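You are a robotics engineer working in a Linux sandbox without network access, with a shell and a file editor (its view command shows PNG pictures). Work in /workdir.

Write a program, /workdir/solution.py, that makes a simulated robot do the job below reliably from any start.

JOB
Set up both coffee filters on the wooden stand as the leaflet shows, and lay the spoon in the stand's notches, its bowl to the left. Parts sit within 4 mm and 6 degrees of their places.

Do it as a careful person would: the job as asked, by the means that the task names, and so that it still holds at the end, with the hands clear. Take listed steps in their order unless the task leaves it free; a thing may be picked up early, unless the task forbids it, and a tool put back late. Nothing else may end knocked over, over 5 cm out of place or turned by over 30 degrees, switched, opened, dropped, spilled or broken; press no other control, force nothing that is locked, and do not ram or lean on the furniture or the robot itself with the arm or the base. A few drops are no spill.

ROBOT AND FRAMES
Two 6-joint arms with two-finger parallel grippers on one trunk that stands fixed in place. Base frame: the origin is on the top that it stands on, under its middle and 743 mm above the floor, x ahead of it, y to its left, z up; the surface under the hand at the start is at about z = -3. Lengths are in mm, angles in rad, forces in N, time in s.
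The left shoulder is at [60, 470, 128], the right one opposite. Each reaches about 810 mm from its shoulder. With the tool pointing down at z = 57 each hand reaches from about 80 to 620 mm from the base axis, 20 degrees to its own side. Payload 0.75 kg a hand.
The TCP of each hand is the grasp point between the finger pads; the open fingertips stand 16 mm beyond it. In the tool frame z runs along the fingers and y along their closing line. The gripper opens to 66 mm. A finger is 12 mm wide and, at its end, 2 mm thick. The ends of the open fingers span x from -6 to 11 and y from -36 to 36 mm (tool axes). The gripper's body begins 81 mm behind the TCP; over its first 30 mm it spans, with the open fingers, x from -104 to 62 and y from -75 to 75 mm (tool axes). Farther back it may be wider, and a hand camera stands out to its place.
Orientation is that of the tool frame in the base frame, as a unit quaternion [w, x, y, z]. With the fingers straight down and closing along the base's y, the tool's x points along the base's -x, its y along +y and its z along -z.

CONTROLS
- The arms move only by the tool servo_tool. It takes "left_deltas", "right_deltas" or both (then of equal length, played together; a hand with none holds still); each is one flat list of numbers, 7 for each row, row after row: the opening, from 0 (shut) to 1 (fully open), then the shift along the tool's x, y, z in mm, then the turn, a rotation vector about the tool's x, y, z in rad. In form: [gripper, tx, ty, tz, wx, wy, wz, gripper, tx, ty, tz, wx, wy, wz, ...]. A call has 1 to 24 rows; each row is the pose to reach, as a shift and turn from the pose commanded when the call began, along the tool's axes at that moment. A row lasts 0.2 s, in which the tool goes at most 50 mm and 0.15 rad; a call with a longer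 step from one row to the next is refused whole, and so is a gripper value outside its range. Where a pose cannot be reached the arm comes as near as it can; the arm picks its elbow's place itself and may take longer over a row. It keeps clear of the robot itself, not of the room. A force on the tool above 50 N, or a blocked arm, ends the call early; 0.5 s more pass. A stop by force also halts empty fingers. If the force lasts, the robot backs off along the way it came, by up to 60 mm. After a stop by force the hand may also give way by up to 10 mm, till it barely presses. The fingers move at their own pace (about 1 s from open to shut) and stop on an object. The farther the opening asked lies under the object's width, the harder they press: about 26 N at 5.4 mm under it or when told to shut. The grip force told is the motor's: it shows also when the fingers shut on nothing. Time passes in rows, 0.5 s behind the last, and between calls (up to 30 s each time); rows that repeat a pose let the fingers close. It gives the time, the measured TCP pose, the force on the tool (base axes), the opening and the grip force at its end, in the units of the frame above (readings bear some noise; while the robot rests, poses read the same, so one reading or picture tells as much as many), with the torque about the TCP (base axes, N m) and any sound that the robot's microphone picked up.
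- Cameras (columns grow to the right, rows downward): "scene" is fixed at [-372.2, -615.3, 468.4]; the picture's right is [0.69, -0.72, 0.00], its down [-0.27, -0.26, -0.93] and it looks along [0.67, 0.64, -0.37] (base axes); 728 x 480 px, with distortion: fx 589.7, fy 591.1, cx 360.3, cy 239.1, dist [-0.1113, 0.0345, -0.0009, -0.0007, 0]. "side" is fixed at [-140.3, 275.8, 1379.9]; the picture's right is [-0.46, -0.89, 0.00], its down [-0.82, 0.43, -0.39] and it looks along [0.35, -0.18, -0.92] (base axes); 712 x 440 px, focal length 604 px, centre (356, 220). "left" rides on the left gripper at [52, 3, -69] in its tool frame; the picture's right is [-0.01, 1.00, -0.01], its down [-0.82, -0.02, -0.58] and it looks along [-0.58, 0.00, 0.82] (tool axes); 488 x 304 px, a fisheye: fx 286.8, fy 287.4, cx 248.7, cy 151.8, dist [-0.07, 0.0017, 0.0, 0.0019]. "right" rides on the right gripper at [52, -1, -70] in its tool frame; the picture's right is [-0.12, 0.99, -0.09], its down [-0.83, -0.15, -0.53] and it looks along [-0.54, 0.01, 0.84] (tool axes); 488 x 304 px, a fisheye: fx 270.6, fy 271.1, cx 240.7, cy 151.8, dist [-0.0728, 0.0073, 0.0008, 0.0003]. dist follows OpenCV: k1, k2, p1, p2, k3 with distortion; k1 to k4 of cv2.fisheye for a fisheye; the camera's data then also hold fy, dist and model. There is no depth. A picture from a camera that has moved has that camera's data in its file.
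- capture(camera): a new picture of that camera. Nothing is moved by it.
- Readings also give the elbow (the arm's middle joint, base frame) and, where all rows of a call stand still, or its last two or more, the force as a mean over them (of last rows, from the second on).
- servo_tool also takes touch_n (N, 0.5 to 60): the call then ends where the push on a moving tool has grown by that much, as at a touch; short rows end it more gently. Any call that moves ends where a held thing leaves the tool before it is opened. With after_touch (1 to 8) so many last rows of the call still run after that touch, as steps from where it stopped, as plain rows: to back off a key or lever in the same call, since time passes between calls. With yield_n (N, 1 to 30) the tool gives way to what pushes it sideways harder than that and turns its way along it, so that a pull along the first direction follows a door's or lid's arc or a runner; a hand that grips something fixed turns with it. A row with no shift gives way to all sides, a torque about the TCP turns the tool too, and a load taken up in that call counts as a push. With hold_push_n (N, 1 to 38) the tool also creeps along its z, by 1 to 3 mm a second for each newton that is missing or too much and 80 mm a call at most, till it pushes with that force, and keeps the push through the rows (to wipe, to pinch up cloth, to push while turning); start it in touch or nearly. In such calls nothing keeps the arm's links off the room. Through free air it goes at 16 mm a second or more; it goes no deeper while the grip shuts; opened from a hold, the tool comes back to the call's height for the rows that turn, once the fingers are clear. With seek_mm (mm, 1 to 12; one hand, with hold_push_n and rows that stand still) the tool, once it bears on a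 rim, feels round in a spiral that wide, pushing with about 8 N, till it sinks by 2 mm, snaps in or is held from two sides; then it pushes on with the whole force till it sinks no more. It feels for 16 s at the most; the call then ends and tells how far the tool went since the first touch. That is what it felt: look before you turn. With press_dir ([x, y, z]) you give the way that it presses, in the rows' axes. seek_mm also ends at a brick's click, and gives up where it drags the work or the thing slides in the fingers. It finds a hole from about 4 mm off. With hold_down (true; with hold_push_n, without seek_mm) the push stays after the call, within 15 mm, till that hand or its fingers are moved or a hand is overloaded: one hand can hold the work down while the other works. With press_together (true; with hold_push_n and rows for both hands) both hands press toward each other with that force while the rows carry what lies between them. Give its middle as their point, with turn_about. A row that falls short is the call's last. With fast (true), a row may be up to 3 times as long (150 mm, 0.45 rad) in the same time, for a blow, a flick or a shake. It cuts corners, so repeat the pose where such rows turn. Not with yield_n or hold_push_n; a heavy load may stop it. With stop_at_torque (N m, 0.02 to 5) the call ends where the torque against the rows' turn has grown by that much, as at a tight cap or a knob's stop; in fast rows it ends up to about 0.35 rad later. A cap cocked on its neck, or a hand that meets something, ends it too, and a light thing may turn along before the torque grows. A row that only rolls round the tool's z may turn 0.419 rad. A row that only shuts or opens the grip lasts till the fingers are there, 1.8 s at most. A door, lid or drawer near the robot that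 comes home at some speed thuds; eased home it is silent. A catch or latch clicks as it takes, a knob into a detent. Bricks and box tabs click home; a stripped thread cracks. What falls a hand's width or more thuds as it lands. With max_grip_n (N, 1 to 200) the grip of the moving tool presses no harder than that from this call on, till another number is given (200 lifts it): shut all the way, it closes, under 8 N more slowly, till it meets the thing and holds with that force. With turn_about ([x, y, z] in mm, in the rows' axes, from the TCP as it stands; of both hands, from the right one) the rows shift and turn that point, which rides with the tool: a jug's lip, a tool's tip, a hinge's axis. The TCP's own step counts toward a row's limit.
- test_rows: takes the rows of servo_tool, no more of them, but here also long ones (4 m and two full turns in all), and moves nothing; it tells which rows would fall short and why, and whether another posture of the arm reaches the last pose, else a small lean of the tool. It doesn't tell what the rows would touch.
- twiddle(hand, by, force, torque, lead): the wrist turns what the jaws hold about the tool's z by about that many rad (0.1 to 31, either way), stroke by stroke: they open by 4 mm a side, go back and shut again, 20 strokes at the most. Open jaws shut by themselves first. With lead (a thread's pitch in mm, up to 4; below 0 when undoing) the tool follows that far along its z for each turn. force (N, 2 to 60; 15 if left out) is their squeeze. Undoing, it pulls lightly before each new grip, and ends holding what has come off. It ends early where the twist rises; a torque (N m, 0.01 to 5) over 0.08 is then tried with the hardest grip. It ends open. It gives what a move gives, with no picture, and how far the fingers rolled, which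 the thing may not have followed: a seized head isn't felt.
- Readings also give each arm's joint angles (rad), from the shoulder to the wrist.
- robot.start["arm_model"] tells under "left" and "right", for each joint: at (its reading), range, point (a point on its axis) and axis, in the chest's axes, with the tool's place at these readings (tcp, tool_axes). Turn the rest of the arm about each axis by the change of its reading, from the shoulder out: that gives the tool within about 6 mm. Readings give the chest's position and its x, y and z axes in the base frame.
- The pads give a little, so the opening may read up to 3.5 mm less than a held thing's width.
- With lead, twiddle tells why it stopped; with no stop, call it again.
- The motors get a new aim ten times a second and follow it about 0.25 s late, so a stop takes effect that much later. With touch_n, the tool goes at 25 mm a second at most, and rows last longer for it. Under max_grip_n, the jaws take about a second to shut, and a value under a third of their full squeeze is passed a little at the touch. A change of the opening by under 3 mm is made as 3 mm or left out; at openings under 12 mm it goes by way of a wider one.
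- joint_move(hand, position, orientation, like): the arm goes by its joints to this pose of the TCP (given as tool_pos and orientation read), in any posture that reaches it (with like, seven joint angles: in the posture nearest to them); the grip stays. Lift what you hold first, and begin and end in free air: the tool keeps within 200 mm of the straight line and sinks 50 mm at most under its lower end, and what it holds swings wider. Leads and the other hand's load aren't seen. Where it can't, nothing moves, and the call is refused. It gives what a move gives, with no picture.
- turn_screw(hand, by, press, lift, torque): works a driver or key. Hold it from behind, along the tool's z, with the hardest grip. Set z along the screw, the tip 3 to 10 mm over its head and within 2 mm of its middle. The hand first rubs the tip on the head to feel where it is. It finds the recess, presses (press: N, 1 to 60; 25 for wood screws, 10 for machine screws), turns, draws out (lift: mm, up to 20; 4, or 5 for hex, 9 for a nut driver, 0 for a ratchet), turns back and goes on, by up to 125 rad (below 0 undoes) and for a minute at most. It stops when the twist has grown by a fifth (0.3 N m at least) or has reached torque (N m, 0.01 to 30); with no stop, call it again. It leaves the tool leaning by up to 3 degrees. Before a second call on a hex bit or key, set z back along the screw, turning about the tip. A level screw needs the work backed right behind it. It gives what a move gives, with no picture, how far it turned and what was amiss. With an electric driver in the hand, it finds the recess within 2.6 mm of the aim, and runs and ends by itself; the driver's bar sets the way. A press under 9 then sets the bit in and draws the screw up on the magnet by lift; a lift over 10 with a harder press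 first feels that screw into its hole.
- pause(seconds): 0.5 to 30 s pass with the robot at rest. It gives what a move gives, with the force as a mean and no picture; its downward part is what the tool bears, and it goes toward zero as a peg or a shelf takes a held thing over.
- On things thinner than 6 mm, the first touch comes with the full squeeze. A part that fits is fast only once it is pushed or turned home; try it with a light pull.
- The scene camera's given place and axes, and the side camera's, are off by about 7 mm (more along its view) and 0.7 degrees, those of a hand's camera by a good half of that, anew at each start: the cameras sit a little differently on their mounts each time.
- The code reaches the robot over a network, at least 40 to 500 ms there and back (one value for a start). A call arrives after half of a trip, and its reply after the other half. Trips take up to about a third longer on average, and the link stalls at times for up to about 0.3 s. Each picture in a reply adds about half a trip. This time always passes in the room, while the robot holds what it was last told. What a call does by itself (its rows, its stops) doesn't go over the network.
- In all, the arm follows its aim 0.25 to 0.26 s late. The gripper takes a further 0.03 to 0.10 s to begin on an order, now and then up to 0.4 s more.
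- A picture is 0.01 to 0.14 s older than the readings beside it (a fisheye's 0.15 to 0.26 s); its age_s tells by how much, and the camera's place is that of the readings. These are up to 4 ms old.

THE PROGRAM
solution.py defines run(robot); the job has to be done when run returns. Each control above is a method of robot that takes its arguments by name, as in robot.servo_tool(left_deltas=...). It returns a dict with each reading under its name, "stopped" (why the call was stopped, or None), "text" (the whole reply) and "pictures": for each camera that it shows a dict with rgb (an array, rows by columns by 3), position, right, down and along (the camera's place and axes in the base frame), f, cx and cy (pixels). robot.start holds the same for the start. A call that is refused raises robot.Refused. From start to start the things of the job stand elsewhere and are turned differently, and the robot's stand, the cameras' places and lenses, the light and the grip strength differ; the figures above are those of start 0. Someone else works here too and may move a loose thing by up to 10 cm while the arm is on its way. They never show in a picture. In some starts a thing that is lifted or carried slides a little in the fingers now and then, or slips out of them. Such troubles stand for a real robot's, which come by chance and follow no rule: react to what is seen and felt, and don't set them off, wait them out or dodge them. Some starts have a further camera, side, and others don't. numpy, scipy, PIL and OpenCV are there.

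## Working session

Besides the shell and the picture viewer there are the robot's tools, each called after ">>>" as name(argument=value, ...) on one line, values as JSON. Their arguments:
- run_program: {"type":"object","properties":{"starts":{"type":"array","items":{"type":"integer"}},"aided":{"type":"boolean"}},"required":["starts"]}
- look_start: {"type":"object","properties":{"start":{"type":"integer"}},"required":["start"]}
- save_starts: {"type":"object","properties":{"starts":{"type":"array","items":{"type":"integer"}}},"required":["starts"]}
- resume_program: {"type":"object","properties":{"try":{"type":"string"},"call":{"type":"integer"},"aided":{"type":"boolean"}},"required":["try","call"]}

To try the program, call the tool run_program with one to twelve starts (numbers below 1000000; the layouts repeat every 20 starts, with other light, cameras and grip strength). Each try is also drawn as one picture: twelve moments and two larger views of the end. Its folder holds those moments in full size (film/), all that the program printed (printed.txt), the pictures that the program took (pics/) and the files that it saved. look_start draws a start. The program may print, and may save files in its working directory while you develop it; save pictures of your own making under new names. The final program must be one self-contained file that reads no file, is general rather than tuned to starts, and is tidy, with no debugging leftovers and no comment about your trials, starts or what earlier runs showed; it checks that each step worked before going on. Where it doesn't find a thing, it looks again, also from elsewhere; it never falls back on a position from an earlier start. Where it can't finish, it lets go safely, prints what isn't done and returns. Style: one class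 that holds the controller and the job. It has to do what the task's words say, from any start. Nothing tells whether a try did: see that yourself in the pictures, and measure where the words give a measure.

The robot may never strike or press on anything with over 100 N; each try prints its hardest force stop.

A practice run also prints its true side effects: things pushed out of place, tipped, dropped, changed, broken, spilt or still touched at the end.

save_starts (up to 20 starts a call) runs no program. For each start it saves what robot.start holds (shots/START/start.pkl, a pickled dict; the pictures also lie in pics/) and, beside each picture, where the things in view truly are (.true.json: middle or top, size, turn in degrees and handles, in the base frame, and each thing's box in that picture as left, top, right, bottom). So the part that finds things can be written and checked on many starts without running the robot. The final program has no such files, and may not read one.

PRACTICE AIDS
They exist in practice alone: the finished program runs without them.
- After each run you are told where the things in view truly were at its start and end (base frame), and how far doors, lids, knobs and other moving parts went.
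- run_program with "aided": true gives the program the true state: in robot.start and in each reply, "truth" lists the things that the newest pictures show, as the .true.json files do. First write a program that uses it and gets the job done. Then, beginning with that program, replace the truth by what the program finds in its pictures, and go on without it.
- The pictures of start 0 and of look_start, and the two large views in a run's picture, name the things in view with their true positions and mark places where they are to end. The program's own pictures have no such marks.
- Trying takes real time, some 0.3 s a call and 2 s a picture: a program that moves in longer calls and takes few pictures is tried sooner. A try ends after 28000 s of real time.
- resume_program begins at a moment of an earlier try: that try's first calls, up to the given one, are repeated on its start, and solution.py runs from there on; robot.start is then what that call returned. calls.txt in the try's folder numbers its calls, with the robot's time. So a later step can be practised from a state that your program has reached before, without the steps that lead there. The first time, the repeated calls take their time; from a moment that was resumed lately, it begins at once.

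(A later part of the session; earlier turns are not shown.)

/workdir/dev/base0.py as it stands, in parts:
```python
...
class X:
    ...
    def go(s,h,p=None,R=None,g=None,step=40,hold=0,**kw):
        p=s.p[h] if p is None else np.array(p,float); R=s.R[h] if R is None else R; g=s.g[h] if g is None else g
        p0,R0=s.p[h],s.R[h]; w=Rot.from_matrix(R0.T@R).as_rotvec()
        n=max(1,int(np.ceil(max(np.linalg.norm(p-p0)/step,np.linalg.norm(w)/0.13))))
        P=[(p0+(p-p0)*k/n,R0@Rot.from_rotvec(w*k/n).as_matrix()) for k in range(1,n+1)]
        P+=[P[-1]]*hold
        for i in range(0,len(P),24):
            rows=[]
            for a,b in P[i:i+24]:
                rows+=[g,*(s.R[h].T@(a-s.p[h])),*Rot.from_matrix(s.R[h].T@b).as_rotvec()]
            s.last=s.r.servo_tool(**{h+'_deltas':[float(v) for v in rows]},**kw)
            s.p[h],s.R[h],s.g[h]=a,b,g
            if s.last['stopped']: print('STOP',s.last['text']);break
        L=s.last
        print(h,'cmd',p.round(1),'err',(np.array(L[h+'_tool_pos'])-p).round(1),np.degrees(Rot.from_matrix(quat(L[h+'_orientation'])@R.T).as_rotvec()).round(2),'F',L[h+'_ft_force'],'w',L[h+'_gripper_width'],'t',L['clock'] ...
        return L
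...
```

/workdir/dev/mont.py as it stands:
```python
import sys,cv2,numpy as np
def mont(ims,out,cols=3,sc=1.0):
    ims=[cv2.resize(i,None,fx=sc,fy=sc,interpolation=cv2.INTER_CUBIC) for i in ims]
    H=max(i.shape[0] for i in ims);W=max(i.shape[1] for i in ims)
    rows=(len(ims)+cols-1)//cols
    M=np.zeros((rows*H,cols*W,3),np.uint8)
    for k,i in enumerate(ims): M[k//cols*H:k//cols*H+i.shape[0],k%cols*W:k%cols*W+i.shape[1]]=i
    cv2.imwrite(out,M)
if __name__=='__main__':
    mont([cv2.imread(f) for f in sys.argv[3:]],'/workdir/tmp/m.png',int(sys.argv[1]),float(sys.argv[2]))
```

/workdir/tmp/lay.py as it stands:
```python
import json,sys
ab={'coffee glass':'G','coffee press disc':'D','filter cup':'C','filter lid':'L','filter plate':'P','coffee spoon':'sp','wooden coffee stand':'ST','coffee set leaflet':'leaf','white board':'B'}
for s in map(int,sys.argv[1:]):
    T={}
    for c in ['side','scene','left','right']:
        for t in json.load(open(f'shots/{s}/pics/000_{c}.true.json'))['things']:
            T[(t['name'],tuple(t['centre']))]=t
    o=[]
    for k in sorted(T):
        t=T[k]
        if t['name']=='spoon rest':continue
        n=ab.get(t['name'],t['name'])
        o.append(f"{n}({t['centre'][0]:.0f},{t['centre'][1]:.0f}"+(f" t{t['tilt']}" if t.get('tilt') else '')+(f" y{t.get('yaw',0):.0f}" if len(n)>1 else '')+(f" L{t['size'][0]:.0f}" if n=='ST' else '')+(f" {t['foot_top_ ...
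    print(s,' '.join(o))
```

View /workdir/tmp/m.png

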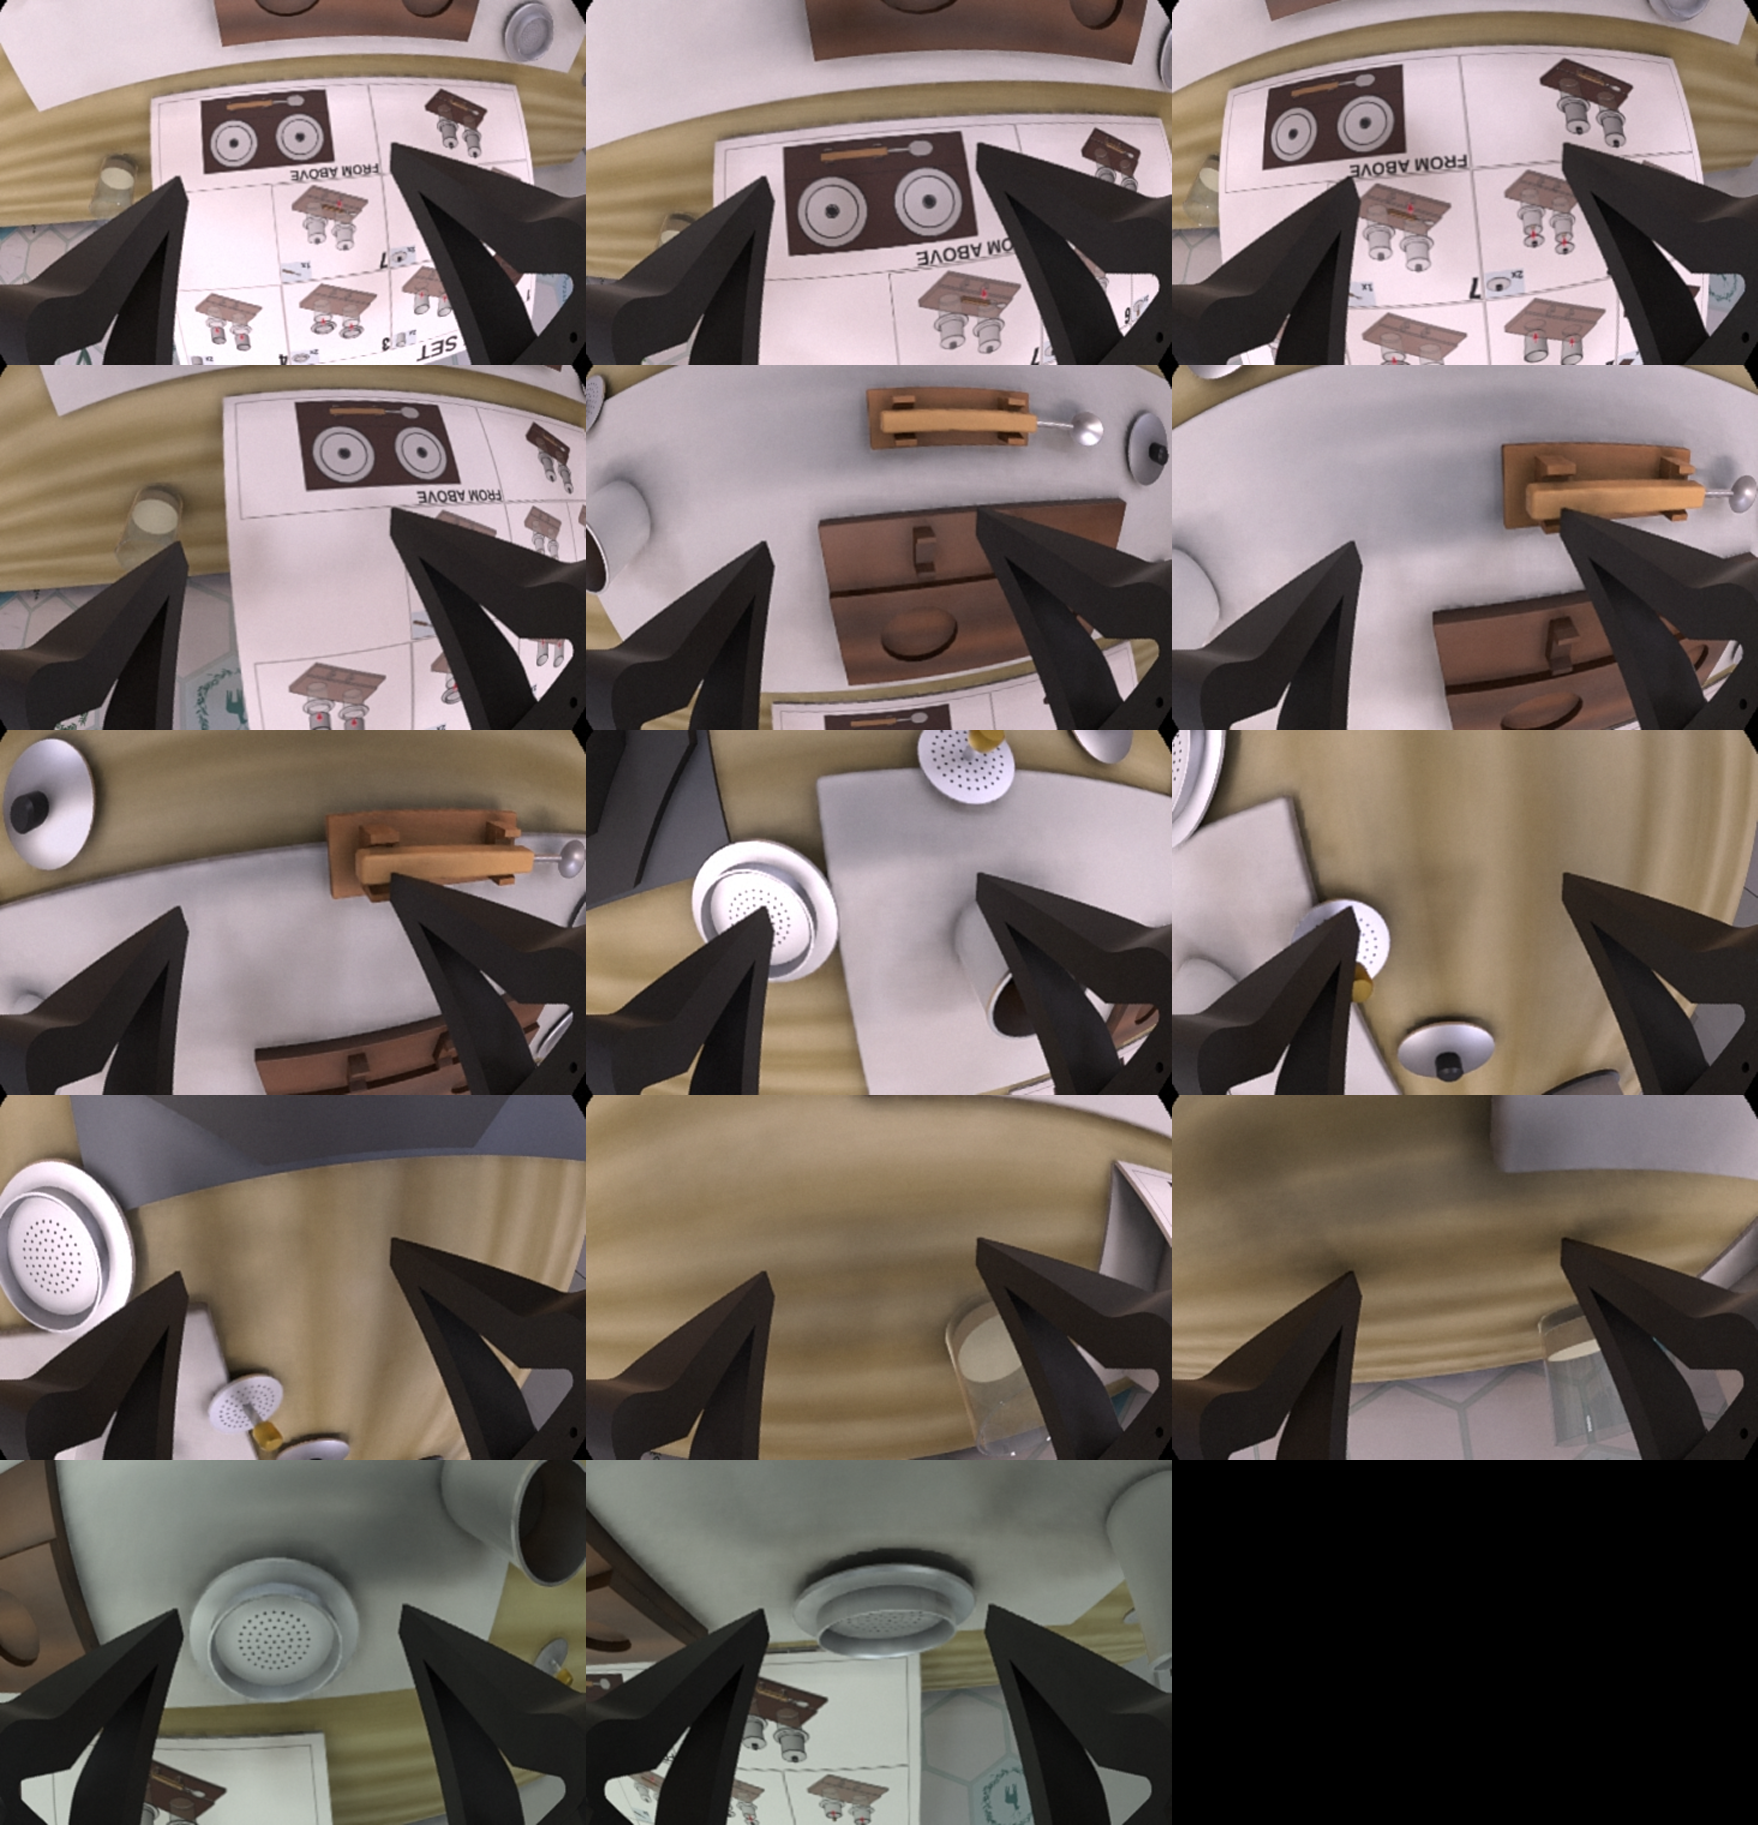

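```bash
cd /workdir
cat > dev/base1.py <<'E'
import numpy as np, pickle, time
from scipy.spatial.transform import Rotation as Rot
def quat(q): return Rot.from_quat([q[1],q[2],q[3],q[0]]).as_matrix()
def rv(w): return Rot.from_rotvec(w).as_matrix()
def lg(R): return Rot.from_matrix(R).as_rotvec()
def TT(R,p):
    T=np.eye(4);T[:3,:3]=R;T[:3,3]=p;return T
DOWN=np.diag([-1.,1,-1])
def ori(yaw=0,pitch=0,roll=0):
    return rv([0,0,np.radians(yaw)])@DOWN@rv([0,np.radians(pitch),0])@rv([np.radians(roll),0,0])
J6=[0,1,3,4,5,6]
class Kin:
    def __init__(s,start,h):
        m=start['arm_model'][h]; c=np.array(start['chest position'])
        s.at=np.array(m['at'])[J6]; s.rng=np.array(m['range'])[J6]; s.pt=np.array(m['point'])[J6]+c
        s.ax=np.array(m['axis'])[J6]; s.ax/=np.linalg.norm(s.ax,axis=1)[:,None]
        A=Rot.from_matrix(np.array(m['tool_axes']).T).as_matrix()
        s.T0=TT(A,np.array(m['tcp'])+c)
    def fk(s,q,full=False):
        T=np.eye(4);A=[];P=[]
        Rs=rv(s.ax*(q-s.at)[:,None])
        for j in range(6):
            A.append(T[:3,:3]@s.ax[j]);P.append(T[:3,:3]@s.pt[j]+T[:3,3])
            T=T@TT(Rs[j],s.pt[j]-Rs[j]@s.pt[j])
        T=T@s.T0
        return (T,np.array(A),np.array(P)) if full else T
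    def ik(s,T,q):
        q=q.copy()
        for i in range(25):
            F,A,P=s.fk(q,True)
            e=np.r_[T[:3,3]-F[:3,3],200*lg(T[:3,:3]@F[:3,:3].T)]
            if np.abs(e).max()<0.02: return q if np.all(q>s.rng[:,0]+.04) and np.all(q<s.rng[:,1]-.04) else None
            J=np.vstack([np.cross(A,F[:3,3]-P).T,200*A.T])
            d=np.linalg.solve(J.T@J+np.eye(6)*4,J.T@e); q+=d*min(1,.5/np.abs(d).max())
        return None
class X:
    def __init__(s,robot):
        s.r=robot; s.last=robot.start; s.log=[]; s.start=robot.start
        s.k={h:Kin(robot.start,h) for h in('left','right')}
        s.g={'left':1.,'right':1.}
    def T(s,h): return TT(quat(s.last[h+'_orientation']),s.last[h+'_tool_pos'])
    def q(s,h): return np.array(s.last[h+'_joint angles'])[J6]
    def rows(s,h,P,g=None,T0=None,**kw):
        g=s.g[h] if g is None else g; s.g[h]=g
        T0=s.T(h) if T0 is None else T0
        for i in range(0,len(P),24):
            rows=[]
            for T in P[i:i+24]:
                D=np.linalg.inv(T0)@T; rows+=[g,*D[:3,3],*lg(D[:3,:3])]
            s.last=s.r.servo_tool(**{h+'_deltas':[float(v) for v in rows]},**kw); T0=T
            if s.last['stopped']: print('STOP',s.last['stopped']);break
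        return s.last
    def path(s,h,T,step=40):
        T0=s.T(h); w=lg(T0[:3,:3].T@T[:3,:3]); d=T[:3,3]-T0[:3,3]
        n=max(1,int(np.ceil(max(np.linalg.norm(d)/step,np.linalg.norm(w)/0.13))))
        return [TT(T0[:3,:3]@rv(w*k/n),T0[:3,3]+d*k/n) for k in range(1,n+1)]
    def go(s,h,p=None,R=None,g=None,step=40,hold=0,**kw):
        T0=s.T(h); T=TT(T0[:3,:3] if R is None else R,T0[:3,3] if p is None else p)
        P=s.path(h,T,step); q=s.q(h)
        for t in P:
            q=s.k[h].ik(t,q)
            if q is None: return None
        return s.rows(h,P+[T]*hold,g,**kw)
    def cap(s,c,tag=''):
        r=s.r.capture(camera=c); s.log.append(dict(cam=c,tag=tag,pic=r['pictures'][c],read={k:v for k,v in s.last.items() if k not in('pictures','truth')},truth=r.get('truth'))); return r
    def save(s): pickle.dump(dict(start=s.start,log=s.log),open('log.pkl','wb'))
E
cat > dev/e2.py <<'E'
def run(robot):
    x=X(robot); rng=np.random.default_rng(1)
    st=[t for t in robot.start['truth'] if 'stand' in t['name']][0]; c=np.array(st['centre'])
    x.go('left',[300,400,260],ori(-20)); x.go('right',[300,-400,260],ori(20))
    for h,sg in (('right',-1),('left',1)):
        n=0
        for it in range(2000):
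            p=np.array([rng.uniform(120,c[0]+30),c[1]+sg*rng.uniform(-80,330),rng.uniform(130,290)])
            if np.hypot(p[0]-60,p[1]-470*sg)<230 or np.hypot(p[0],p[1])<200: continue
            aim=c+[rng.uniform(0,150),rng.uniform(-100,100),0]
            d=aim-p; yaw=np.degrees(np.arctan2(d[1],d[0]))+rng.uniform(-40,40)
            off=np.degrees(np.arctan2(np.hypot(*d[:2])+50,-d[2]+70))
            pitch=np.clip(22-off+rng.uniform(-8,8),-35,15)
            if x.go(h,p,ori(yaw,pitch,rng.uniform(-15,15)),g=[1.,0.,0.,0.5][n%4],hold=2) is None: continue
            x.cap(h); n+=1
            if n>=32:break
        x.go(h,[300,400*sg,260],ori(-20*sg))
    x.cap('scene');x.cap('side')
    x.save()
E
cat dev/base1.py dev/e2.py > solution.py
```

```text
(no output)
```

>>> run_program(starts=[0,2,5], aided=true)

```text
start 0: the program ran to its end; ended at 172 s after 134 calls; force stops 0; side effects: none; picture: runs/005_start0/film.png
truly, at the start (base frame, mm): wooden coffee stand middle [324.0, 5.0, 19.0], turned -93.0 degrees; coffee glass middle [145.0, 312.0, 37.0], turned -16.0 degrees; filter plate middle [380.0, 204.0, 16.0], turned 145.0 degrees; filter cup middle [311.0, 311.0, 34.0], turned 113.0 degrees; coffee press disc middle [442.0, 418.0, 13.0], turned -1.0 degrees; filter lid middle [226.0, 145.0, 19.0], turned -26.0 degrees; coffee glass middle [523.0, -280.0, 32.0], turned -49.0 degrees; filter plate middle [195.0, -356.0, 8.0], turned -16.0 degrees; filter cup middle [222.0, -236.0, 34.0], turned -4.0 degrees; coffee press disc middle [128.0, -249.0, 20.0], turned 174.0 degrees; filter lid middle [104.0, -159.0, 9.0], turned -45.0 degrees; coffee spoon middle [208.0, 7.0, 24.0], turned -94.0 degrees; white board middle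 [286.0, 7.0, 2.0], turned -93.0 degrees; spoon rest middle [206.0, -20.0, 16.0], turned -94.0 degrees; coffee set leaflet middle [545.0, 9.0, 130.0], turned -95.0 degrees
truly, at the end (base frame, mm): wooden coffee stand middle [324.0, 5.0, 19.0], turned -93.0 degrees; coffee glass middle [145.0, 312.0, 37.0], turned -16.0 degrees; filter plate middle [380.0, 204.0, 16.0], turned 145.0 degrees; filter cup middle [311.0, 311.0, 34.0], turned 113.0 degrees; coffee press disc middle [442.0, 418.0, 13.0], turned -1.0 degrees; filter lid middle [226.0, 145.0, 19.0], turned -26.0 degrees; coffee glass middle [523.0, -280.0, 32.0], turned -49.0 degrees; filter plate middle [195.0, -356.0, 8.0], turned -16.0 degrees; filter cup middle [222.0, -236.0, 34.0], turned -4.0 degrees; coffee press disc middle [128.0, -249.0, 20.0], turned 174.0 degrees; filter lid middle [104.0, -159.0, 9.0], turned -45.0 degrees; coffee spoon middle [208.0, 7.0, 24.0], turned -94.0 degrees

start 2: the program ran to its end; ended at 165 s after 135 calls; force stops 0; side effects: none; picture: runs/005_start2/film.png
truly, at the start (base frame, mm): wooden coffee stand middle [404.0, 35.0, 19.0], turned -99.0 degrees; coffee glass middle [371.0, 246.0, 45.0], turned -41.0 degrees; filter plate middle [495.0, 383.0, 8.0], turned -68.0 degrees; filter cup middle [230.0, 274.0, 33.0], turned 26.0 degrees; coffee press disc middle [177.0, 368.0, 14.0], turned 125.0 degrees; filter lid middle [387.0, 381.0, 15.0], turned -106.0 degrees; coffee glass middle [180.0, -71.0, 35.0], turned 121.0 degrees; filter plate middle [393.0, -342.0, 7.0], turned 141.0 degrees; filter cup middle [295.0, -122.0, 36.0], turned -121.0 degrees; coffee press disc middle [214.0, -340.0, 14.0], turned 163.0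 degrees; filter lid middle [166.0, -191.0, 10.0], turned 9.0 degrees; coffee spoon middle [280.0, 54.0, 25.0], turned 86.0 degrees; spoon rest middle [282.0, 83.0, 16.0], turned 86.0 degrees; white board middle [360.0, 41.0, 1.0], turned -94.0 degrees; coffee set leaflet middle [608.0, 10.0, 129.0], turned -94.0 degrees
truly, at the end (base frame, mm): wooden coffee stand middle [404.0, 35.0, 19.0], turned -99.0 degrees; coffee glass middle [371.0, 246.0, 45.0], turned -41.0 degrees; filter plate middle [495.0, 383.0, 8.0], turned -68.0 degrees; filter cup middle [230.0, 274.0, 33.0], turned 26.0 degrees; coffee press disc middle [177.0, 368.0, 14.0], turned 125.0 degrees; filter lid middle [387.0, 381.0, 15.0], turned -106.0 degrees; coffee glass middle [180.0, -71.0, 35.0], turned 121.0 degrees; filter plate middle [393.0, -342.0, 7.0], turned 141.0 degrees; filter cup middle [295.0, -122.0, 36.0], turned -121.0 degrees; coffee press disc middle [214.0, -340.0, 14.0], turned 163.0 degrees; filter lid middle [166.0, -191.0, 10.0], turned 9.0 degrees; coffee spoon middle [280.0, 54.0, 25.0], turned 86.0 degrees; spoon rest middle [282.0, 83.0, 16.0], turned 86.0 degrees; white board middle [360.0, 41.0, 1.0], turned -94.0 degrees

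start 5: the program ran to its end; ended at 214 s after 134 calls; force stops 0; side effects: none; picture: runs/005_start5/film.png
truly, at the start (base frame, mm): wooden coffee stand middle [333.0, -26.0, 14.0], turned -85.0 degrees; coffee glass middle [336.0, 243.0, 37.0], turned 1.0 degrees; filter plate middle [403.0, 330.0, 7.0], turned -11.0 degrees; filter cup middle [237.0, 220.0, 29.0], turned -34.0 degrees; coffee press disc middle [128.0, -76.0, 8.0], turned 80.0 degrees; filter lid middle [254.0, 324.0, 10.0], turned -157.0 degrees; coffee glass middle [351.0, -489.0, 27.0], turned -139.0 degrees; filter plate middle [439.0, -339.0, 10.0], turned 106.0 degrees; filter cup middle [268.0, -212.0, 29.0], turned -119.0 degrees; coffee press disc middle [329.0, -297.0, 18.0], turned 11.0 degrees; filter lid middle [183.0, -264.0, 15.0], turned -90.0 degrees; coffee spoon middle [215.0, -25.0, 20.0], turned 80.0 degrees; white board middle [291.0, -17.0, -2.0], turned -89.0 degrees; spoon rest middle [220.0, 0.0, 12.0], turned 80.0 degrees; coffee set leaflet middle [549.0, -39.0, 126.0], turned -89.0 degrees
truly, at the end (base frame, mm): wooden coffee stand middle [333.0, -26.0, 14.0], turned -85.0 degrees; coffee glass middle [336.0, 243.0, 37.0], turned 1.0 degrees; filter plate middle [403.0, 330.0, 7.0], turned -11.0 degrees; filter cup middle [237.0, 220.0, 29.0], turned -34.0 degrees; coffee press disc middle [128.0, -76.0, 8.0], turned 80.0 degrees; filter lid middle [254.0, 324.0, 10.0], turned -157.0 degrees; coffee glass middle [351.0, -489.0, 27.0], turned -139.0 degrees; filter plate middle [439.0, -339.0, 10.0], turned 106.0 degrees; filter cup middle [268.0, -212.0, 29.0], turned -119.0 degrees; coffee press disc middle [329.0, -297.0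, 18.0], turned 11.0 degrees; filter lid middle [183.0, -264.0, 15.0], turned -90.0 degrees; coffee spoon middle [215.0, -25.0, 20.0], turned 80.0 degrees
truly, parts that move: light switch rocker turns from -7 (shut) to 7 (open) degrees: 7 at the start, 7 to 7 on the way, 7 at the end
```

```bash
cd /workdir; ls runs
```

```text
003_start10
004_start0
005_start0
005_start2
005_start5
```

```bash
cd /workdir; cat > dev/a1.py <<'E'
import sys; sys.path.insert(0,'dev')
from base1 import *
from mont import mont
np.set_printoptions(precision=2,suppress=True,linewidth=160)
for run in ['005_start0','005_start2','005_start5']:
  D=pickle.load(open(f'runs/{run}/log.pkl','rb'))
  for h in('right','left'):
    k=Kin(D['start'],h);E=[];C=[]
    for l in D['log']:
        if l['cam']!=h: continue
        r=l['read'];T=TT(quat(r[h+'_orientation']),r[h+'_tool_pos']);F=k.fk(np.array(r[h+'_joint angles'])[J6])
        E.append(np.r_[T[:3,3]-F[:3,3],np.degrees(lg(T[:3,:3]@F[:3,:3].T))])
        p=l['pic'];Cm=TT(np.array([p['right'],p['down'],p['along']]).T,p['position']);X_=np.linalg.inv(T)@Cm
        C.append(np.r_[X_[:3,3],np.degrees(lg(X_[:3,:3]))])
    print(h,'fk',np.mean(E,0),np.std(E,0),'cam',np.mean(C,0),np.std(C,0))
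D=pickle.load(open(f'runs/005_start2/log.pkl','rb'))
mont([D['log'][i]['pic']['rgb'][:,:,::-1] for i in (0,1,2,3,5,6,33,34,37)],'tmp/m.png',3,1)
E
python3 dev/a1.py
```

```text
right fk [ 0.03 -0.05  0.1  -0.   -0.01 -0.01] [0.22 0.22 0.39 0.07 0.08 0.07] cam [ 51.78  -1.61 -70.69 -28.51 -23.88  95.68] [0.16 0.18 0.12 0.06 0.06 0.05]
left fk [-0.12 -0.18 -0.14 -0.    0.   -0.01] [0.28 0.21 0.3  0.07 0.06 0.08] cam [ 50.87   1.64 -69.65 -27.77 -27.34  87.83] [0.16 0.18 0.17 0.06 0.05 0.05]
right fk [ 0.06 -0.1  -0.08 -0.01  0.02 -0.01] [0.21 0.27 0.39 0.08 0.07 0.05] cam [ 49.28   6.49 -67.15 -24.73 -29.03  84.57] [0.16 0.13 0.2  0.06 0.05 0.03]
left fk [-0.01  0.02 -0.02  0.01 -0.   -0.  ] [0.25 0.18 0.28 0.06 0.05 0.06] cam [ 52.77  -1.5  -71.72 -31.77 -24.97  84.51] [0.13 0.2  0.15 0.05 0.06 0.06]
right fk [ 0.16 -0.22 -0.02 -0.01  0.   -0.02] [0.25 0.18 0.3  0.06 0.05 0.06] cam [ 52.57  -0.7  -72.51 -27.58 -31.83  88.57] [0.16 0.16 0.16 0.06 0.05 0.05]
left fk [ 0.2  -0.05  0.02  0.   -0.01  0.01] [0.3  0.23 0.28 0.07 0.05 0.06] cam [ 54.36  -7.69 -71.88 -25.35 -28.7   83.3 ] [0.17 0.17 0.18 0.06 0.06 0.05]
```

View /workdir/tmp/m.png

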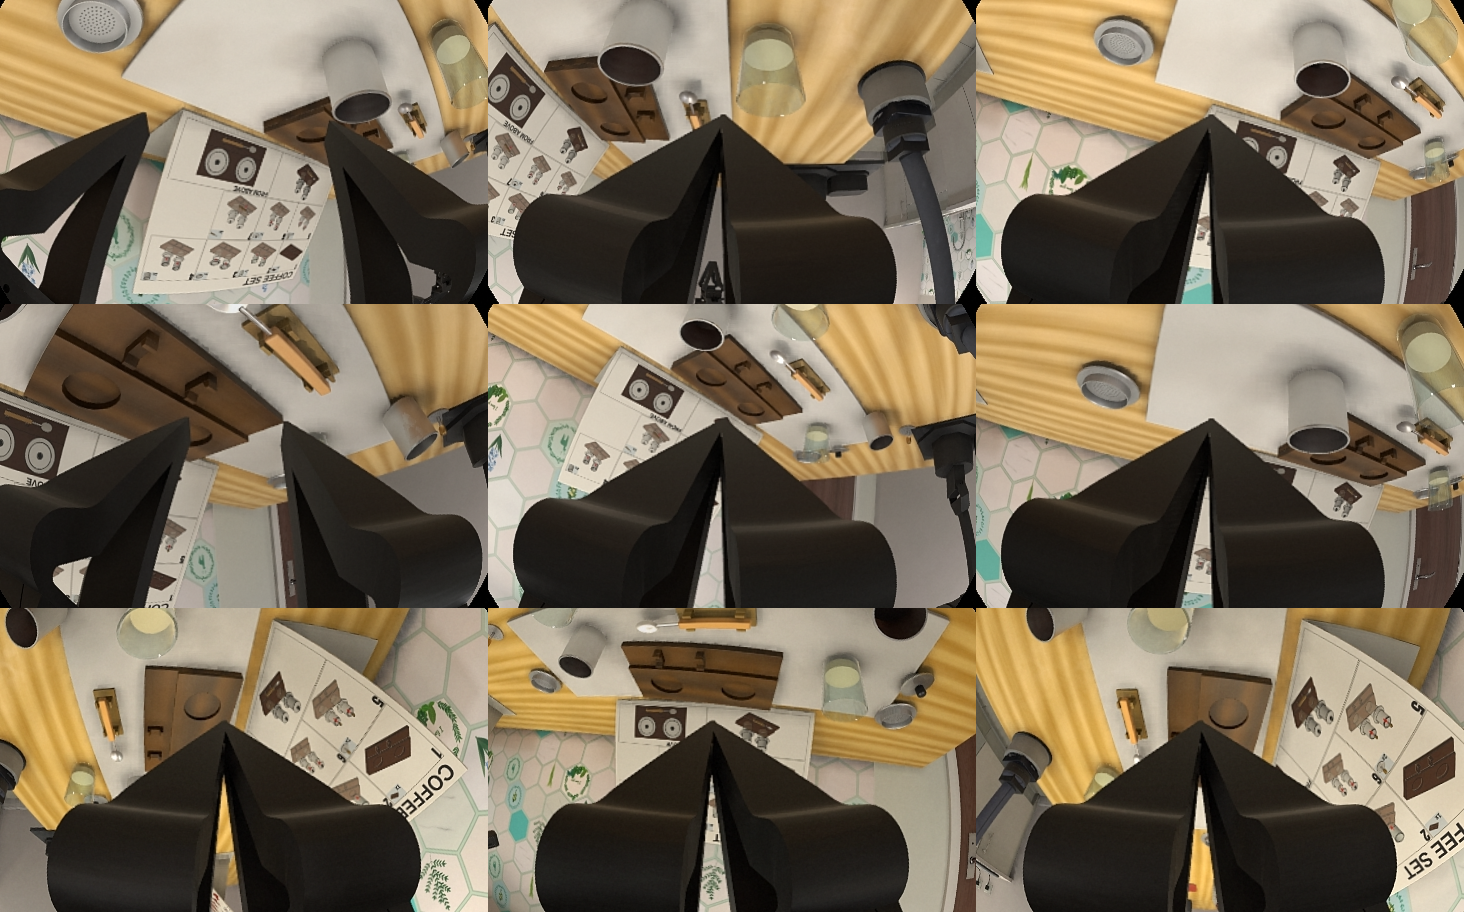

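```bash
cd /workdir; cat > dev/ba0.py <<'E'
import sys; sys.path.insert(0,'dev')
from base1 import *
import cv2, scipy.sparse as sp
from scipy.sparse.csgraph import connected_components
np.set_printoptions(precision=2,suppress=True,linewidth=180)
def rays(p,uv):
    K=np.array([[p['f'],0,p['cx']],[0,p.get('fy',p['f']),p['cy']],[0,0,1]])
    xy=(uv-[p['cx'],p['cy']])/[p['f'],p['fy']]
    td=np.linalg.norm(xy,axis=-1);t=td.copy();k=p['dist']
    for i in range(8): t=td/(1+k[0]*t**2+k[1]*t**4+k[2]*t**6+k[3]*t**8)
    s=np.sin(t)/np.maximum(td,1e-9)
    return np.concatenate([xy*s[...,None],np.cos(t)[...,None]],-1)
def proj(p,X):
    r=np.hypot(X[...,0],X[...,1]);t=np.arctan2(r,X[...,2]);k=p['dist']
    s=t*(1+k[0]*t**2+k[1]*t**4+k[2]*t**6+k[3]*t**8)/np.maximum(r,1e-9)
    return X[...,:2]*s[...,None]*[p['f'],p['fy']]+[p['cx'],p['cy']]
def camT(p): return TT(Rot.from_matrix(np.array([p['right'],p['down'],p['along']]).T).as_matrix(),p['position'])
def match(L):
    sift=cv2.SIFT_create(contrastThreshold=0.025,enable_precise_upscale=True);F=[]
    for l in L:
        g=cv2.cvtColor(l['pic']['rgb'],cv2.COLOR_RGB2GRAY)
        same=[cv2.cvtColor(m['pic']['rgb'],cv2.COLOR_RGB2GRAY) for m in L if m['cam']==l['cam'] and abs(m['read'][m['cam']+'_gripper_width']-l['read'][l['cam']+'_gripper_width'])<3]
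        mask=cv2.erode((np.percentile(same,80,axis=0)>85).astype(np.uint8),np.ones((11,11)))
        k,d=sift.detectAndCompute(g,mask);uv=np.array([a.pt for a in k]);d=np.sqrt(d/d.sum(1,keepdims=True))
        F.append((uv,d,rays(l['pic'],uv)))
    off=np.cumsum([0]+[len(f[0]) for f in F]);E=[]
    for i in range(len(L)):
        for j in range(i):
            S=F[i][1]@F[j][1].T;b=S.argmax(1);s2=np.partition(S,-2,axis=1)[:,-2:]
            d=np.sqrt(np.maximum(2-2*s2,1e-9));ok=(d[:,1]<.75*d[:,0])&(S.argmax(0)[b]==np.arange(len(b)))
            a=np.where(ok)[0];b=b[ok]
            Ti,Tj=camT(L[i]['pic']),camT(L[j]['pic'])
            ra,rb=F[i][2][a]@Ti[:3,:3].T,F[j][2][b]@Tj[:3,:3].T;t=Ti[:3,3]-Tj[:3,3];t/=np.linalg.norm(t)
            ok=np.abs(np.cross(ra,rb)@t)<.12;a,b=a[ok],b[ok]
            if len(a)<14: continue
            pa,pb=F[i][2][a],F[j][2][b];pa=pa[:,:2]/pa[:,2:];pb=pb[:,:2]/pb[:,2:]
            Em,inl=cv2.findEssentialMat(pa,pb,np.eye(3),cv2.RANSAC,.999,1./270)
            if inl is None or inl.sum()<14: continue
            inl=inl[:,0]>0;E+=list(zip(a[inl]+off[i],b[inl]+off[j]))
    E=np.array(E);n,lab=connected_components(sp.coo_matrix((np.ones(len(E)),(E[:,0],E[:,1])),(off[-1],)*2),directed=False)
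    img=np.repeat(np.arange(len(L)),np.diff(off));cnt=np.bincount(lab);keep=cnt[lab]>=3
    return img[keep],np.unique(lab[keep],return_inverse=True)[1],np.vstack([f[2] for f in F])[keep]
def skew(v):
    S=np.zeros(v.shape[:-1]+(3,3));S[...,0,1]=-v[...,2];S[...,0,2]=v[...,1];S[...,1,2]=-v[...,0];return S-np.swapaxes(S,-1,-2)
def solve(poses,x,sig,img,trk,ray,iters=25,P=None,sc0=30):
    N=trk.max()+1;e1=np.cross(ray,[0,1,0]);e1/=np.linalg.norm(e1,axis=1)[:,None];B=np.stack([e1,np.cross(ray,e1)],1)*270
    for it in range(iters):
        T,G=poses(x)  # G: n x 6 x npar world twist (w, v at camera)
        R,c=T[img,:3,:3],T[img,:3,3]
        if P is None or (it<8 and sc0>5):
            d=np.einsum('nij,nj->ni',R,ray);M=np.eye(3)-d[:,:,None]*d[:,None];ww=np.ones(len(d)) if it==0 else w
            A=np.zeros((N,3,3));b=np.zeros((N,3));np.add.at(A,trk,ww[:,None,None]*(M+1e-4*np.eye(3)));np.add.at(b,trk,ww[:,None]*(np.einsum('nij,nj->ni',M,c)+1e-4*(c+500*d)));P=np.linalg.solve(A,b[...,None])[...,0]
        V=P[trk]-c;dist=np.linalg.norm(V,axis=1);U=V/dist[:,None];BW=B@R.transpose(0,2,1)
        r=np.einsum('nij,nj->ni',BW,U);JP=BW@(np.eye(3)-U[:,:,None]*U[:,None])/dist[:,None,None]
        JC=np.concatenate([JP@skew(V),-JP],2)
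        sc=max(.6,sc0*.7**it);e=np.linalg.norm(r,axis=1);w=1/(1+(e/sc)**2)**1.5;sw=np.sqrt(w)/max(.35,sc/3)
        n=len(img);rows=np.arange(2*n).reshape(n,2,1)
        Jc=sp.csr_matrix(((JC*sw[:,None,None]).ravel(),(np.broadcast_to(rows,(n,2,6)).ravel(),np.broadcast_to(img[:,None,None]*6+np.arange(6),(n,2,6)).ravel())),(2*n,6*len(T)))
        JPw=JP*sw[:,None,None]
        Jp=sp.csr_matrix((JPw.ravel(),(np.broadcast_to(rows,(n,2,3)).ravel(),np.broadcast_to(trk[:,None,None]*3+np.arange(3),(n,2,3)).ravel())),(2*n,3*N))
        H=np.zeros((N,3,3));np.add.at(H,trk,JPw.transpose(0,2,1)@JPw);Hi=sp.bsr_matrix((np.linalg.inv(H+1e-4*np.eye(3)),np.arange(N),np.arange(N+1))).tocsr()
        rw=(r*sw[:,None]).ravel();W=Jc.T@Jp;S=(Jc.T@Jc-W@Hi@W.T).toarray();g=Jc.T@rw-W@(Hi@(Jp.T@rw))
        G=G.reshape(-1,len(x));A=G.T@S@G+np.diag(1/sig**2);dx=-np.linalg.solve(A,G.T@g+x/sig**2)
        x=x+dx;P=P-(Hi@(Jp.T@rw+W.T@(G@dx))).reshape(-1,3)
    return x,P,e,np.linalg.inv(A),S
def feats(k,q):
    T,A,P=k.fk(q,True)
    cm=[(P[1]+P[2])/2,(P[2]+P[3])/2,(P[3]+P[4])/2,P[5]];ms=[.8,.4,.4,.8];first=[1,2,3,4]
    tau=np.array([sum(m*9.81e-3*np.cross(c-P[j],[0,0,-1])@A[j] for c,m,f in zip(cm,ms,first) if f>=j) for j in range(6)])
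    return tau
if __name__=='__main__':
  for run in sys.argv[1:]:
    D=pickle.load(open(f'runs/{run}/log.pkl','rb'));L=[l for l in D['log'] if l['cam'] in('left','right')]
    img,trk,ray=match(L);print(run,len(img),trk.max())
    K={h:Kin(D['start'],h) for h in('left','right')};Q=[np.array(l['read'][l['cam']+'_joint angles'])[J6] for l in L]
    tau=[feats(K[l['cam']],q) for l,q in zip(L,Q)]
    M=[np.linalg.inv(K[l['cam']].fk(q))@camT(l['pic']) for l,q in zip(L,Q)]
    NA=18;sig=np.r_[np.tile(np.r_[[.03]*6,[.01]*6,[.007]*3,[3]*3],2),[.005]*(6*len(L))]
    def poses(x):
        T=[];G=np.zeros((len(L),6,len(x)))
        for i,l in enumerate(L):
            o=NA*(l['cam']=='right');a=x[o:o+NA];o2=2*NA+6*i
            F,A,P=K[l['cam']].fk(Q[i]+a[:6]+a[6:12]*tau[i]+x[o2:o2+6],True)
            C=F@M[i]@TT(rv(a[12:15]),a[15:18]);T.append(C)
            J=np.vstack([A.T,np.cross(A,C[:3,3]-P).T])
            G[i,:,o:o+6]=J;G[i,:,o+6:o+12]=J*tau[i];G[i,:,o2:o2+6]=J;G[i,:3,o+12:o+15]=C[:3,:3];G[i,3:,o+15:o+18]=C[:3,:3]
        return np.array(T),G
    x,P,e,C,S=solve(poses,np.zeros(len(sig)),sig,img,trk,ray)
    print('inl',(e<1).mean(),np.median(e[e<2]),np.bincount(img[e<1]))
    sd=np.sqrt(np.diag(C))
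    for o in(0,NA): print(np.degrees(x[o:o+15]),x[o+15:o+18],'\n  sd',np.degrees(sd[o:o+15]),sd[o+15:o+18])
    r=np.degrees(x[2*NA:].reshape(-1,6));ok=np.bincount(img[e<1],minlength=len(L))>25
    for h in('left','right'):
        m=ok&np.array([l['cam']==h for l in L]);print(h,'res sd',r[m].std(0))
    pickle.dump(dict(T=poses(x)[0],P=P,e=e,img=img,trk=trk,ray=ray,x=x,ok=ok),open(f'runs/{run}/ba.pkl','wb'))
E
time python3 dev/ba0.py 005_start0 005_start2 005_start5
```

```text
005_start0 13773 1725
inl 0.6068394685253757 0.2580122289807436 [129 178 118 105  98  50 117 175  44 121  55  90 210  99 203 131 117  95  77  52 100  54 129  76 169 154   0 151 146  92  84 103 253 194 126 100 218 132 126 156 194 147 120 123
 228 201 109 131 256  21  96 126 136 147 148 169 125 155  77 205 259 164   5 189]
[ 1.38  0.17 -0.23 -4.54  2.24 -0.21  0.    0.02  0.02 -0.33 -0.1   0.    0.06  0.16  0.12] [ 0.84 -3.66 -1.07] 
  sd [0.09 0.18 1.07 0.13 0.16 0.4  0.57 0.03 0.27 0.31 0.36 0.57 0.1  0.23 0.32] [0.59 0.77 0.69]
[ 0.04  0.01 -0.27  0.26  1.74  0.49  0.    0.01  0.04 -0.17 -0.25  0.    0.12  0.22  0.15] [ 1.71 -2.26 -0.32] 
  sd [0.09 0.16 1.03 0.12 0.14 0.4  0.57 0.03 0.26 0.31 0.31 0.57 0.1  0.22 0.33] [0.52 0.59 0.61]
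left res sd [0.08 0.07 0.12 0.08 0.1  0.1 ]
right res sd [0.09 0.07 0.1  0.1  0.11 0.11]
005_start2 10535 1434
inl 0.6327479829140958 0.2403608424218314 [129  94 111  60  83 110  40 121 131  47  96 118 102  61  90  57 193 119  15  44 157 109  42  88 145  99  72  60 135  90  44  27 155  91 117 146 158  65 109 152 216  49   0 117
 192  63 156  77 261 163  20 129 133 113  54  62 200  27  86  37 217 117 131 164]
[ 1.79 -0.01 -0.27 -3.92 -0.65  4.09  0.    0.01  0.13  0.14 -0.25  0.    0.18 -0.01 -0.22] [-2.66 -1.2   1.26] 
  sd [0.1  0.18 1.05 0.11 0.15 0.4  0.57 0.03 0.26 0.34 0.32 0.57 0.11 0.24 0.32] [0.59 1.   0.76]
[-0.84  0.25 -0.35  1.77  1.45  1.12  0.   -0.01  0.1  -0.13 -0.17  0.   -0.16 -0.24 -0.06] [-0.37 -1.75 -1.45] 
  sd [0.09 0.17 1.   0.11 0.13 0.4  0.57 0.03 0.25 0.3  0.31 0.57 0.11 0.23 0.32] [0.58 0.92 0.66]
left res sd [0.06 0.05 0.08 0.06 0.09 0.12]
right res sd [0.05 0.06 0.06 0.06 0.07 0.07]
005_start5 14423 1705
inl 0.5867017957429106 0.24597429896875744 [142  90 148 189  87  48  27 144 258  33 104 117  58  89 117 218 148 123  90 122 268  58 189 219 186  95 100 114 223  76  53 125 137 112 139 141 210 113  60 206 137  96 200 191
 301 106 139  83 132 107 167  46 203 155 123  57 147 127 141  30 226 104 172  96]
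[ 1.73  0.06 -0.86 -2.78 -0.97  2.6   0.    0.02  0.27 -0.   -0.25  0.   -0.23  0.32  0.06] [ 0.19  3.54 -3.07] 
  sd [0.08 0.17 0.98 0.11 0.14 0.4  0.57 0.03 0.25 0.28 0.33 0.57 0.1  0.23 0.32] [0.52 0.65 0.64]
[-0.55 -0.11 -0.05 -0.2   2.62  0.33  0.    0.01  0.04  0.21 -0.08  0.   -0.   -0.21 -0.14] [ 0.21 -2.72  5.12] 
  sd [0.08 0.17 1.01 0.11 0.15 0.4  0.57 0.03 0.26 0.3  0.35 0.57 0.1  0.25 0.31] [0.52 0.73 0.64]
left res sd [0.06 0.08 0.09 0.05 0.1  0.09]
right res sd [0.07 0.08 0.1  0.08 0.08 0.1 ]
real	0m50.292s
user	1m31.210s
sys	0m1.407s
```

```bash
cd /workdir
cat > dev/e3.py <<'E'
OFF={'left':np.radians([1.79,-0.05,-0.6,-3.92,-0.65,4.09]),'right':np.radians([-0.84,0.28,-0.6,1.77,1.45,1.12])}
def run(robot):
    x=X(robot); rng=np.random.default_rng(1)
    def view(h,P,yaw,pitch,dist,up=10,tag='',g=1.):
        R=ori(yaw,pitch); a=np.radians(35-up); d=R@np.array([-np.sin(a),0,np.cos(a)])
        p=np.array(P)-d*dist-R@[52,0,-70]
        q=x.k[h].ik(TT(R,p),x.q(h))
        if q is None: print('no ik',tag,yaw,pitch);return
        T=x.k[h].fk(q-OFF[h])
        if x.go(h,T[:3,3],T[:3,:3],hold=2,g=g) is None: print('no path',tag,yaw,pitch);return
        x.cap(h,tag)
    def rise(h,z=160): x.go(h,[*x.T(h)[:2,3],z])
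    x.go('left',[300,420,260],ori(-20))
    h='right'
    for a in [(0,15,280),(50,20,230),(100,10,200)]: view(h,[404,35,20],*a,tag='stand')
    for a in [(0,10,150),(80,10,150),(80,-30,150),(20,-30,160)]: view(h,[360,20,25],*a,tag='notch')
    for a in [(20,15,150),(80,0,150)]: view(h,[420,-25,20],*a,tag='recess')
    rise(h)
    for a in [(0,20,170),(0,-25,170),(86,15,170),(86,-25,160),(130,-10,170)]: view(h,[280,54,25],*a,tag='spoon')
    rise(h)
    for a in [(0,22,150),(60,0,150),(100,-20,150)]: view(h,[295,-122,60],*a,tag='cup')
    rise(h)
    for a in [(30,20,160),(60,0,160),(70,-30,170)]: view(h,[180,-71,60],*a,tag='glass')
    rise(h)
    for a in [(30,15,140),(60,-10,130),(80,-35,130)]: view(h,[166,-191,12],*a,tag='lid')
    rise(h)
    for a in [(30,0,140),(-10,-25,140)]: view(h,[214,-340,18],*a,tag='disc')
    rise(h)
    for a in [(0,20,150),(40,0,150),(70,-35,150),(50,-50,150)]: view(h,[393,-342,15],*a,tag='plate')
    rise(h,200)
    view(h,[260,90,290],70,-50,330,up=12,tag='none')
    for g in (1.,0.):
      for yaw in (-110,-65,-20,25,70): 
        if x.go('left',[260,90,220],ori(yaw),g=g,hold=4) is not None: x.cap(h,'hand')
    view(h,[260,90,240],70,-50,170,up=12,tag='hand')
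    for g in (0.,1.):
      for yaw in (-110,-20): 
        if x.go('left',[260,90,220],ori(yaw),g=g,hold=4) is not None: x.cap(h,'hand')
    x.save()
E
cat dev/base1.py dev/e3.py > solution.py
```

```text
(no output)
```

>>> run_program(starts=[2])

```text
start 2: the program ran to its end; ended at 113 s after 77 calls; force stops 0; side effects: none; picture: runs/006_start2/film.png
truly, at the start (base frame, mm): wooden coffee stand middle [404.0, 35.0, 19.0], turned -99.0 degrees; coffee glass middle [371.0, 246.0, 45.0], turned -41.0 degrees; filter plate middle [495.0, 383.0, 8.0], turned -68.0 degrees; filter cup middle [230.0, 274.0, 33.0], turned 26.0 degrees; coffee press disc middle [177.0, 368.0, 14.0], turned 125.0 degrees; filter lid middle [387.0, 381.0, 15.0], turned -106.0 degrees; coffee glass middle [180.0, -71.0, 35.0], turned 121.0 degrees; filter plate middle [393.0, -342.0, 7.0], turned 141.0 degrees; filter cup middle [295.0, -122.0, 36.0], turned -121.0 degrees; coffee press disc middle [214.0, -340.0, 14.0], turned 163.0 degrees; filter lid middle [166.0, -191.0, 10.0], turned 9.0 degrees; coffee spoon middle [280.0, 54.0, 25.0], turned 86.0 degrees; spoon rest middle [282.0, 83.0, 16.0], turned 86.0 degrees; white board middle [360.0, 41.0, 1.0], turned -94.0 degrees; coffee set leaflet middle [608.0, 10.0, 129.0], turned -94.0 degrees
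truly, at the end (base frame, mm): wooden coffee stand middle [404.0, 35.0, 19.0], turned -99.0 degrees; coffee glass middle [371.0, 246.0, 45.0], turned -41.0 degrees; filter plate middle [495.0, 383.0, 8.0], turned -68.0 degrees; filter cup middle [230.0, 274.0, 33.0], turned 26.0 degrees; coffee press disc middle [177.0, 368.0, 14.0], turned 125.0 degrees; filter lid middle [387.0, 381.0, 15.0], turned -106.0 degrees; coffee glass middle [180.0, -71.0, 35.0], turned 121.0 degrees; filter plate middle [393.0, -342.0, 7.0], turned 141.0 degrees; filter cup middle [295.0, -122.0, 36.0], turned -121.0 degrees; coffee press disc middle [214.0, -340.0, 14.0], turned 163.0 degrees; filter lid middle [166.0, -191.0, 10.0], turned 9.0 degrees; coffee spoon middle [280.0, 54.0, 25.0], turned 86.0 degrees; spoon rest middle [282.0, 83.0, 16.0], turned 86.0 degrees; white board middle [360.0, 41.0, 1.0], turned -94.0 degrees; coffee set leaflet middle [608.0, 10.0, 129.0], turned -94.0 degrees
truly, parts that move: red gift box left inner wall turns from 90 (shut) to 0 (open) degrees: -0 at the start, -0 to -0 on the way, -0 at the end; red gift box left wall top turns from 90 (shut) to 0 (open) degrees: -0 at the start, -0 to -0 on the way, -0 at the end; red gift box left lid wing turns from 90 (shut) to 0 (open) degrees: 0 at the start, 0 to 0 on the way, 0 at the end
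no ik stand 0 15
no ik stand 50 20
no ik stand 100 10
no ik notch 0 10
no ik notch 80 10
no ik recess 20 15
no ik spoon 0 20
no ik spoon 86 15
```

```bash
cd /workdir; cat > dev/v1.py <<'E'
import sys; sys.path.insert(0,'dev')
from base1 import *
from mont import mont
D=pickle.load(open(f'runs/006_start2/log.pkl','rb'))
print([(i,l['tag']) for i,l in enumerate(D['log'])])
mont([l['pic']['rgb'][230:0:-1,400:60:-1,::-1] for l in D['log'] if l['tag'] not in('hand','none')],'tmp/m.png',5,1)
E
python3 dev/v1.py
```

```text
[(0, 'notch'), (1, 'notch'), (2, 'recess'), (3, 'spoon'), (4, 'spoon'), (5, 'spoon'), (6, 'cup'), (7, 'cup'), (8, 'cup'), (9, 'glass'), (10, 'glass'), (11, 'glass'), (12, 'lid'), (13, 'lid'), (14, 'lid'), (15, 'disc'), (16, 'disc'), (17, 'plate'), (18, 'plate'), (19, 'plate'), (20, 'plate'), (21, 'none'), (22, 'hand'), (23, 'hand'), (24, 'hand'), (25, 'hand'), (26, 'hand'), (27, 'hand'), (28, 'hand'), (29, 'hand'), (30, 'hand'), (31, 'hand'), (32, 'hand'), (33, 'hand'), (34, 'hand')]
```

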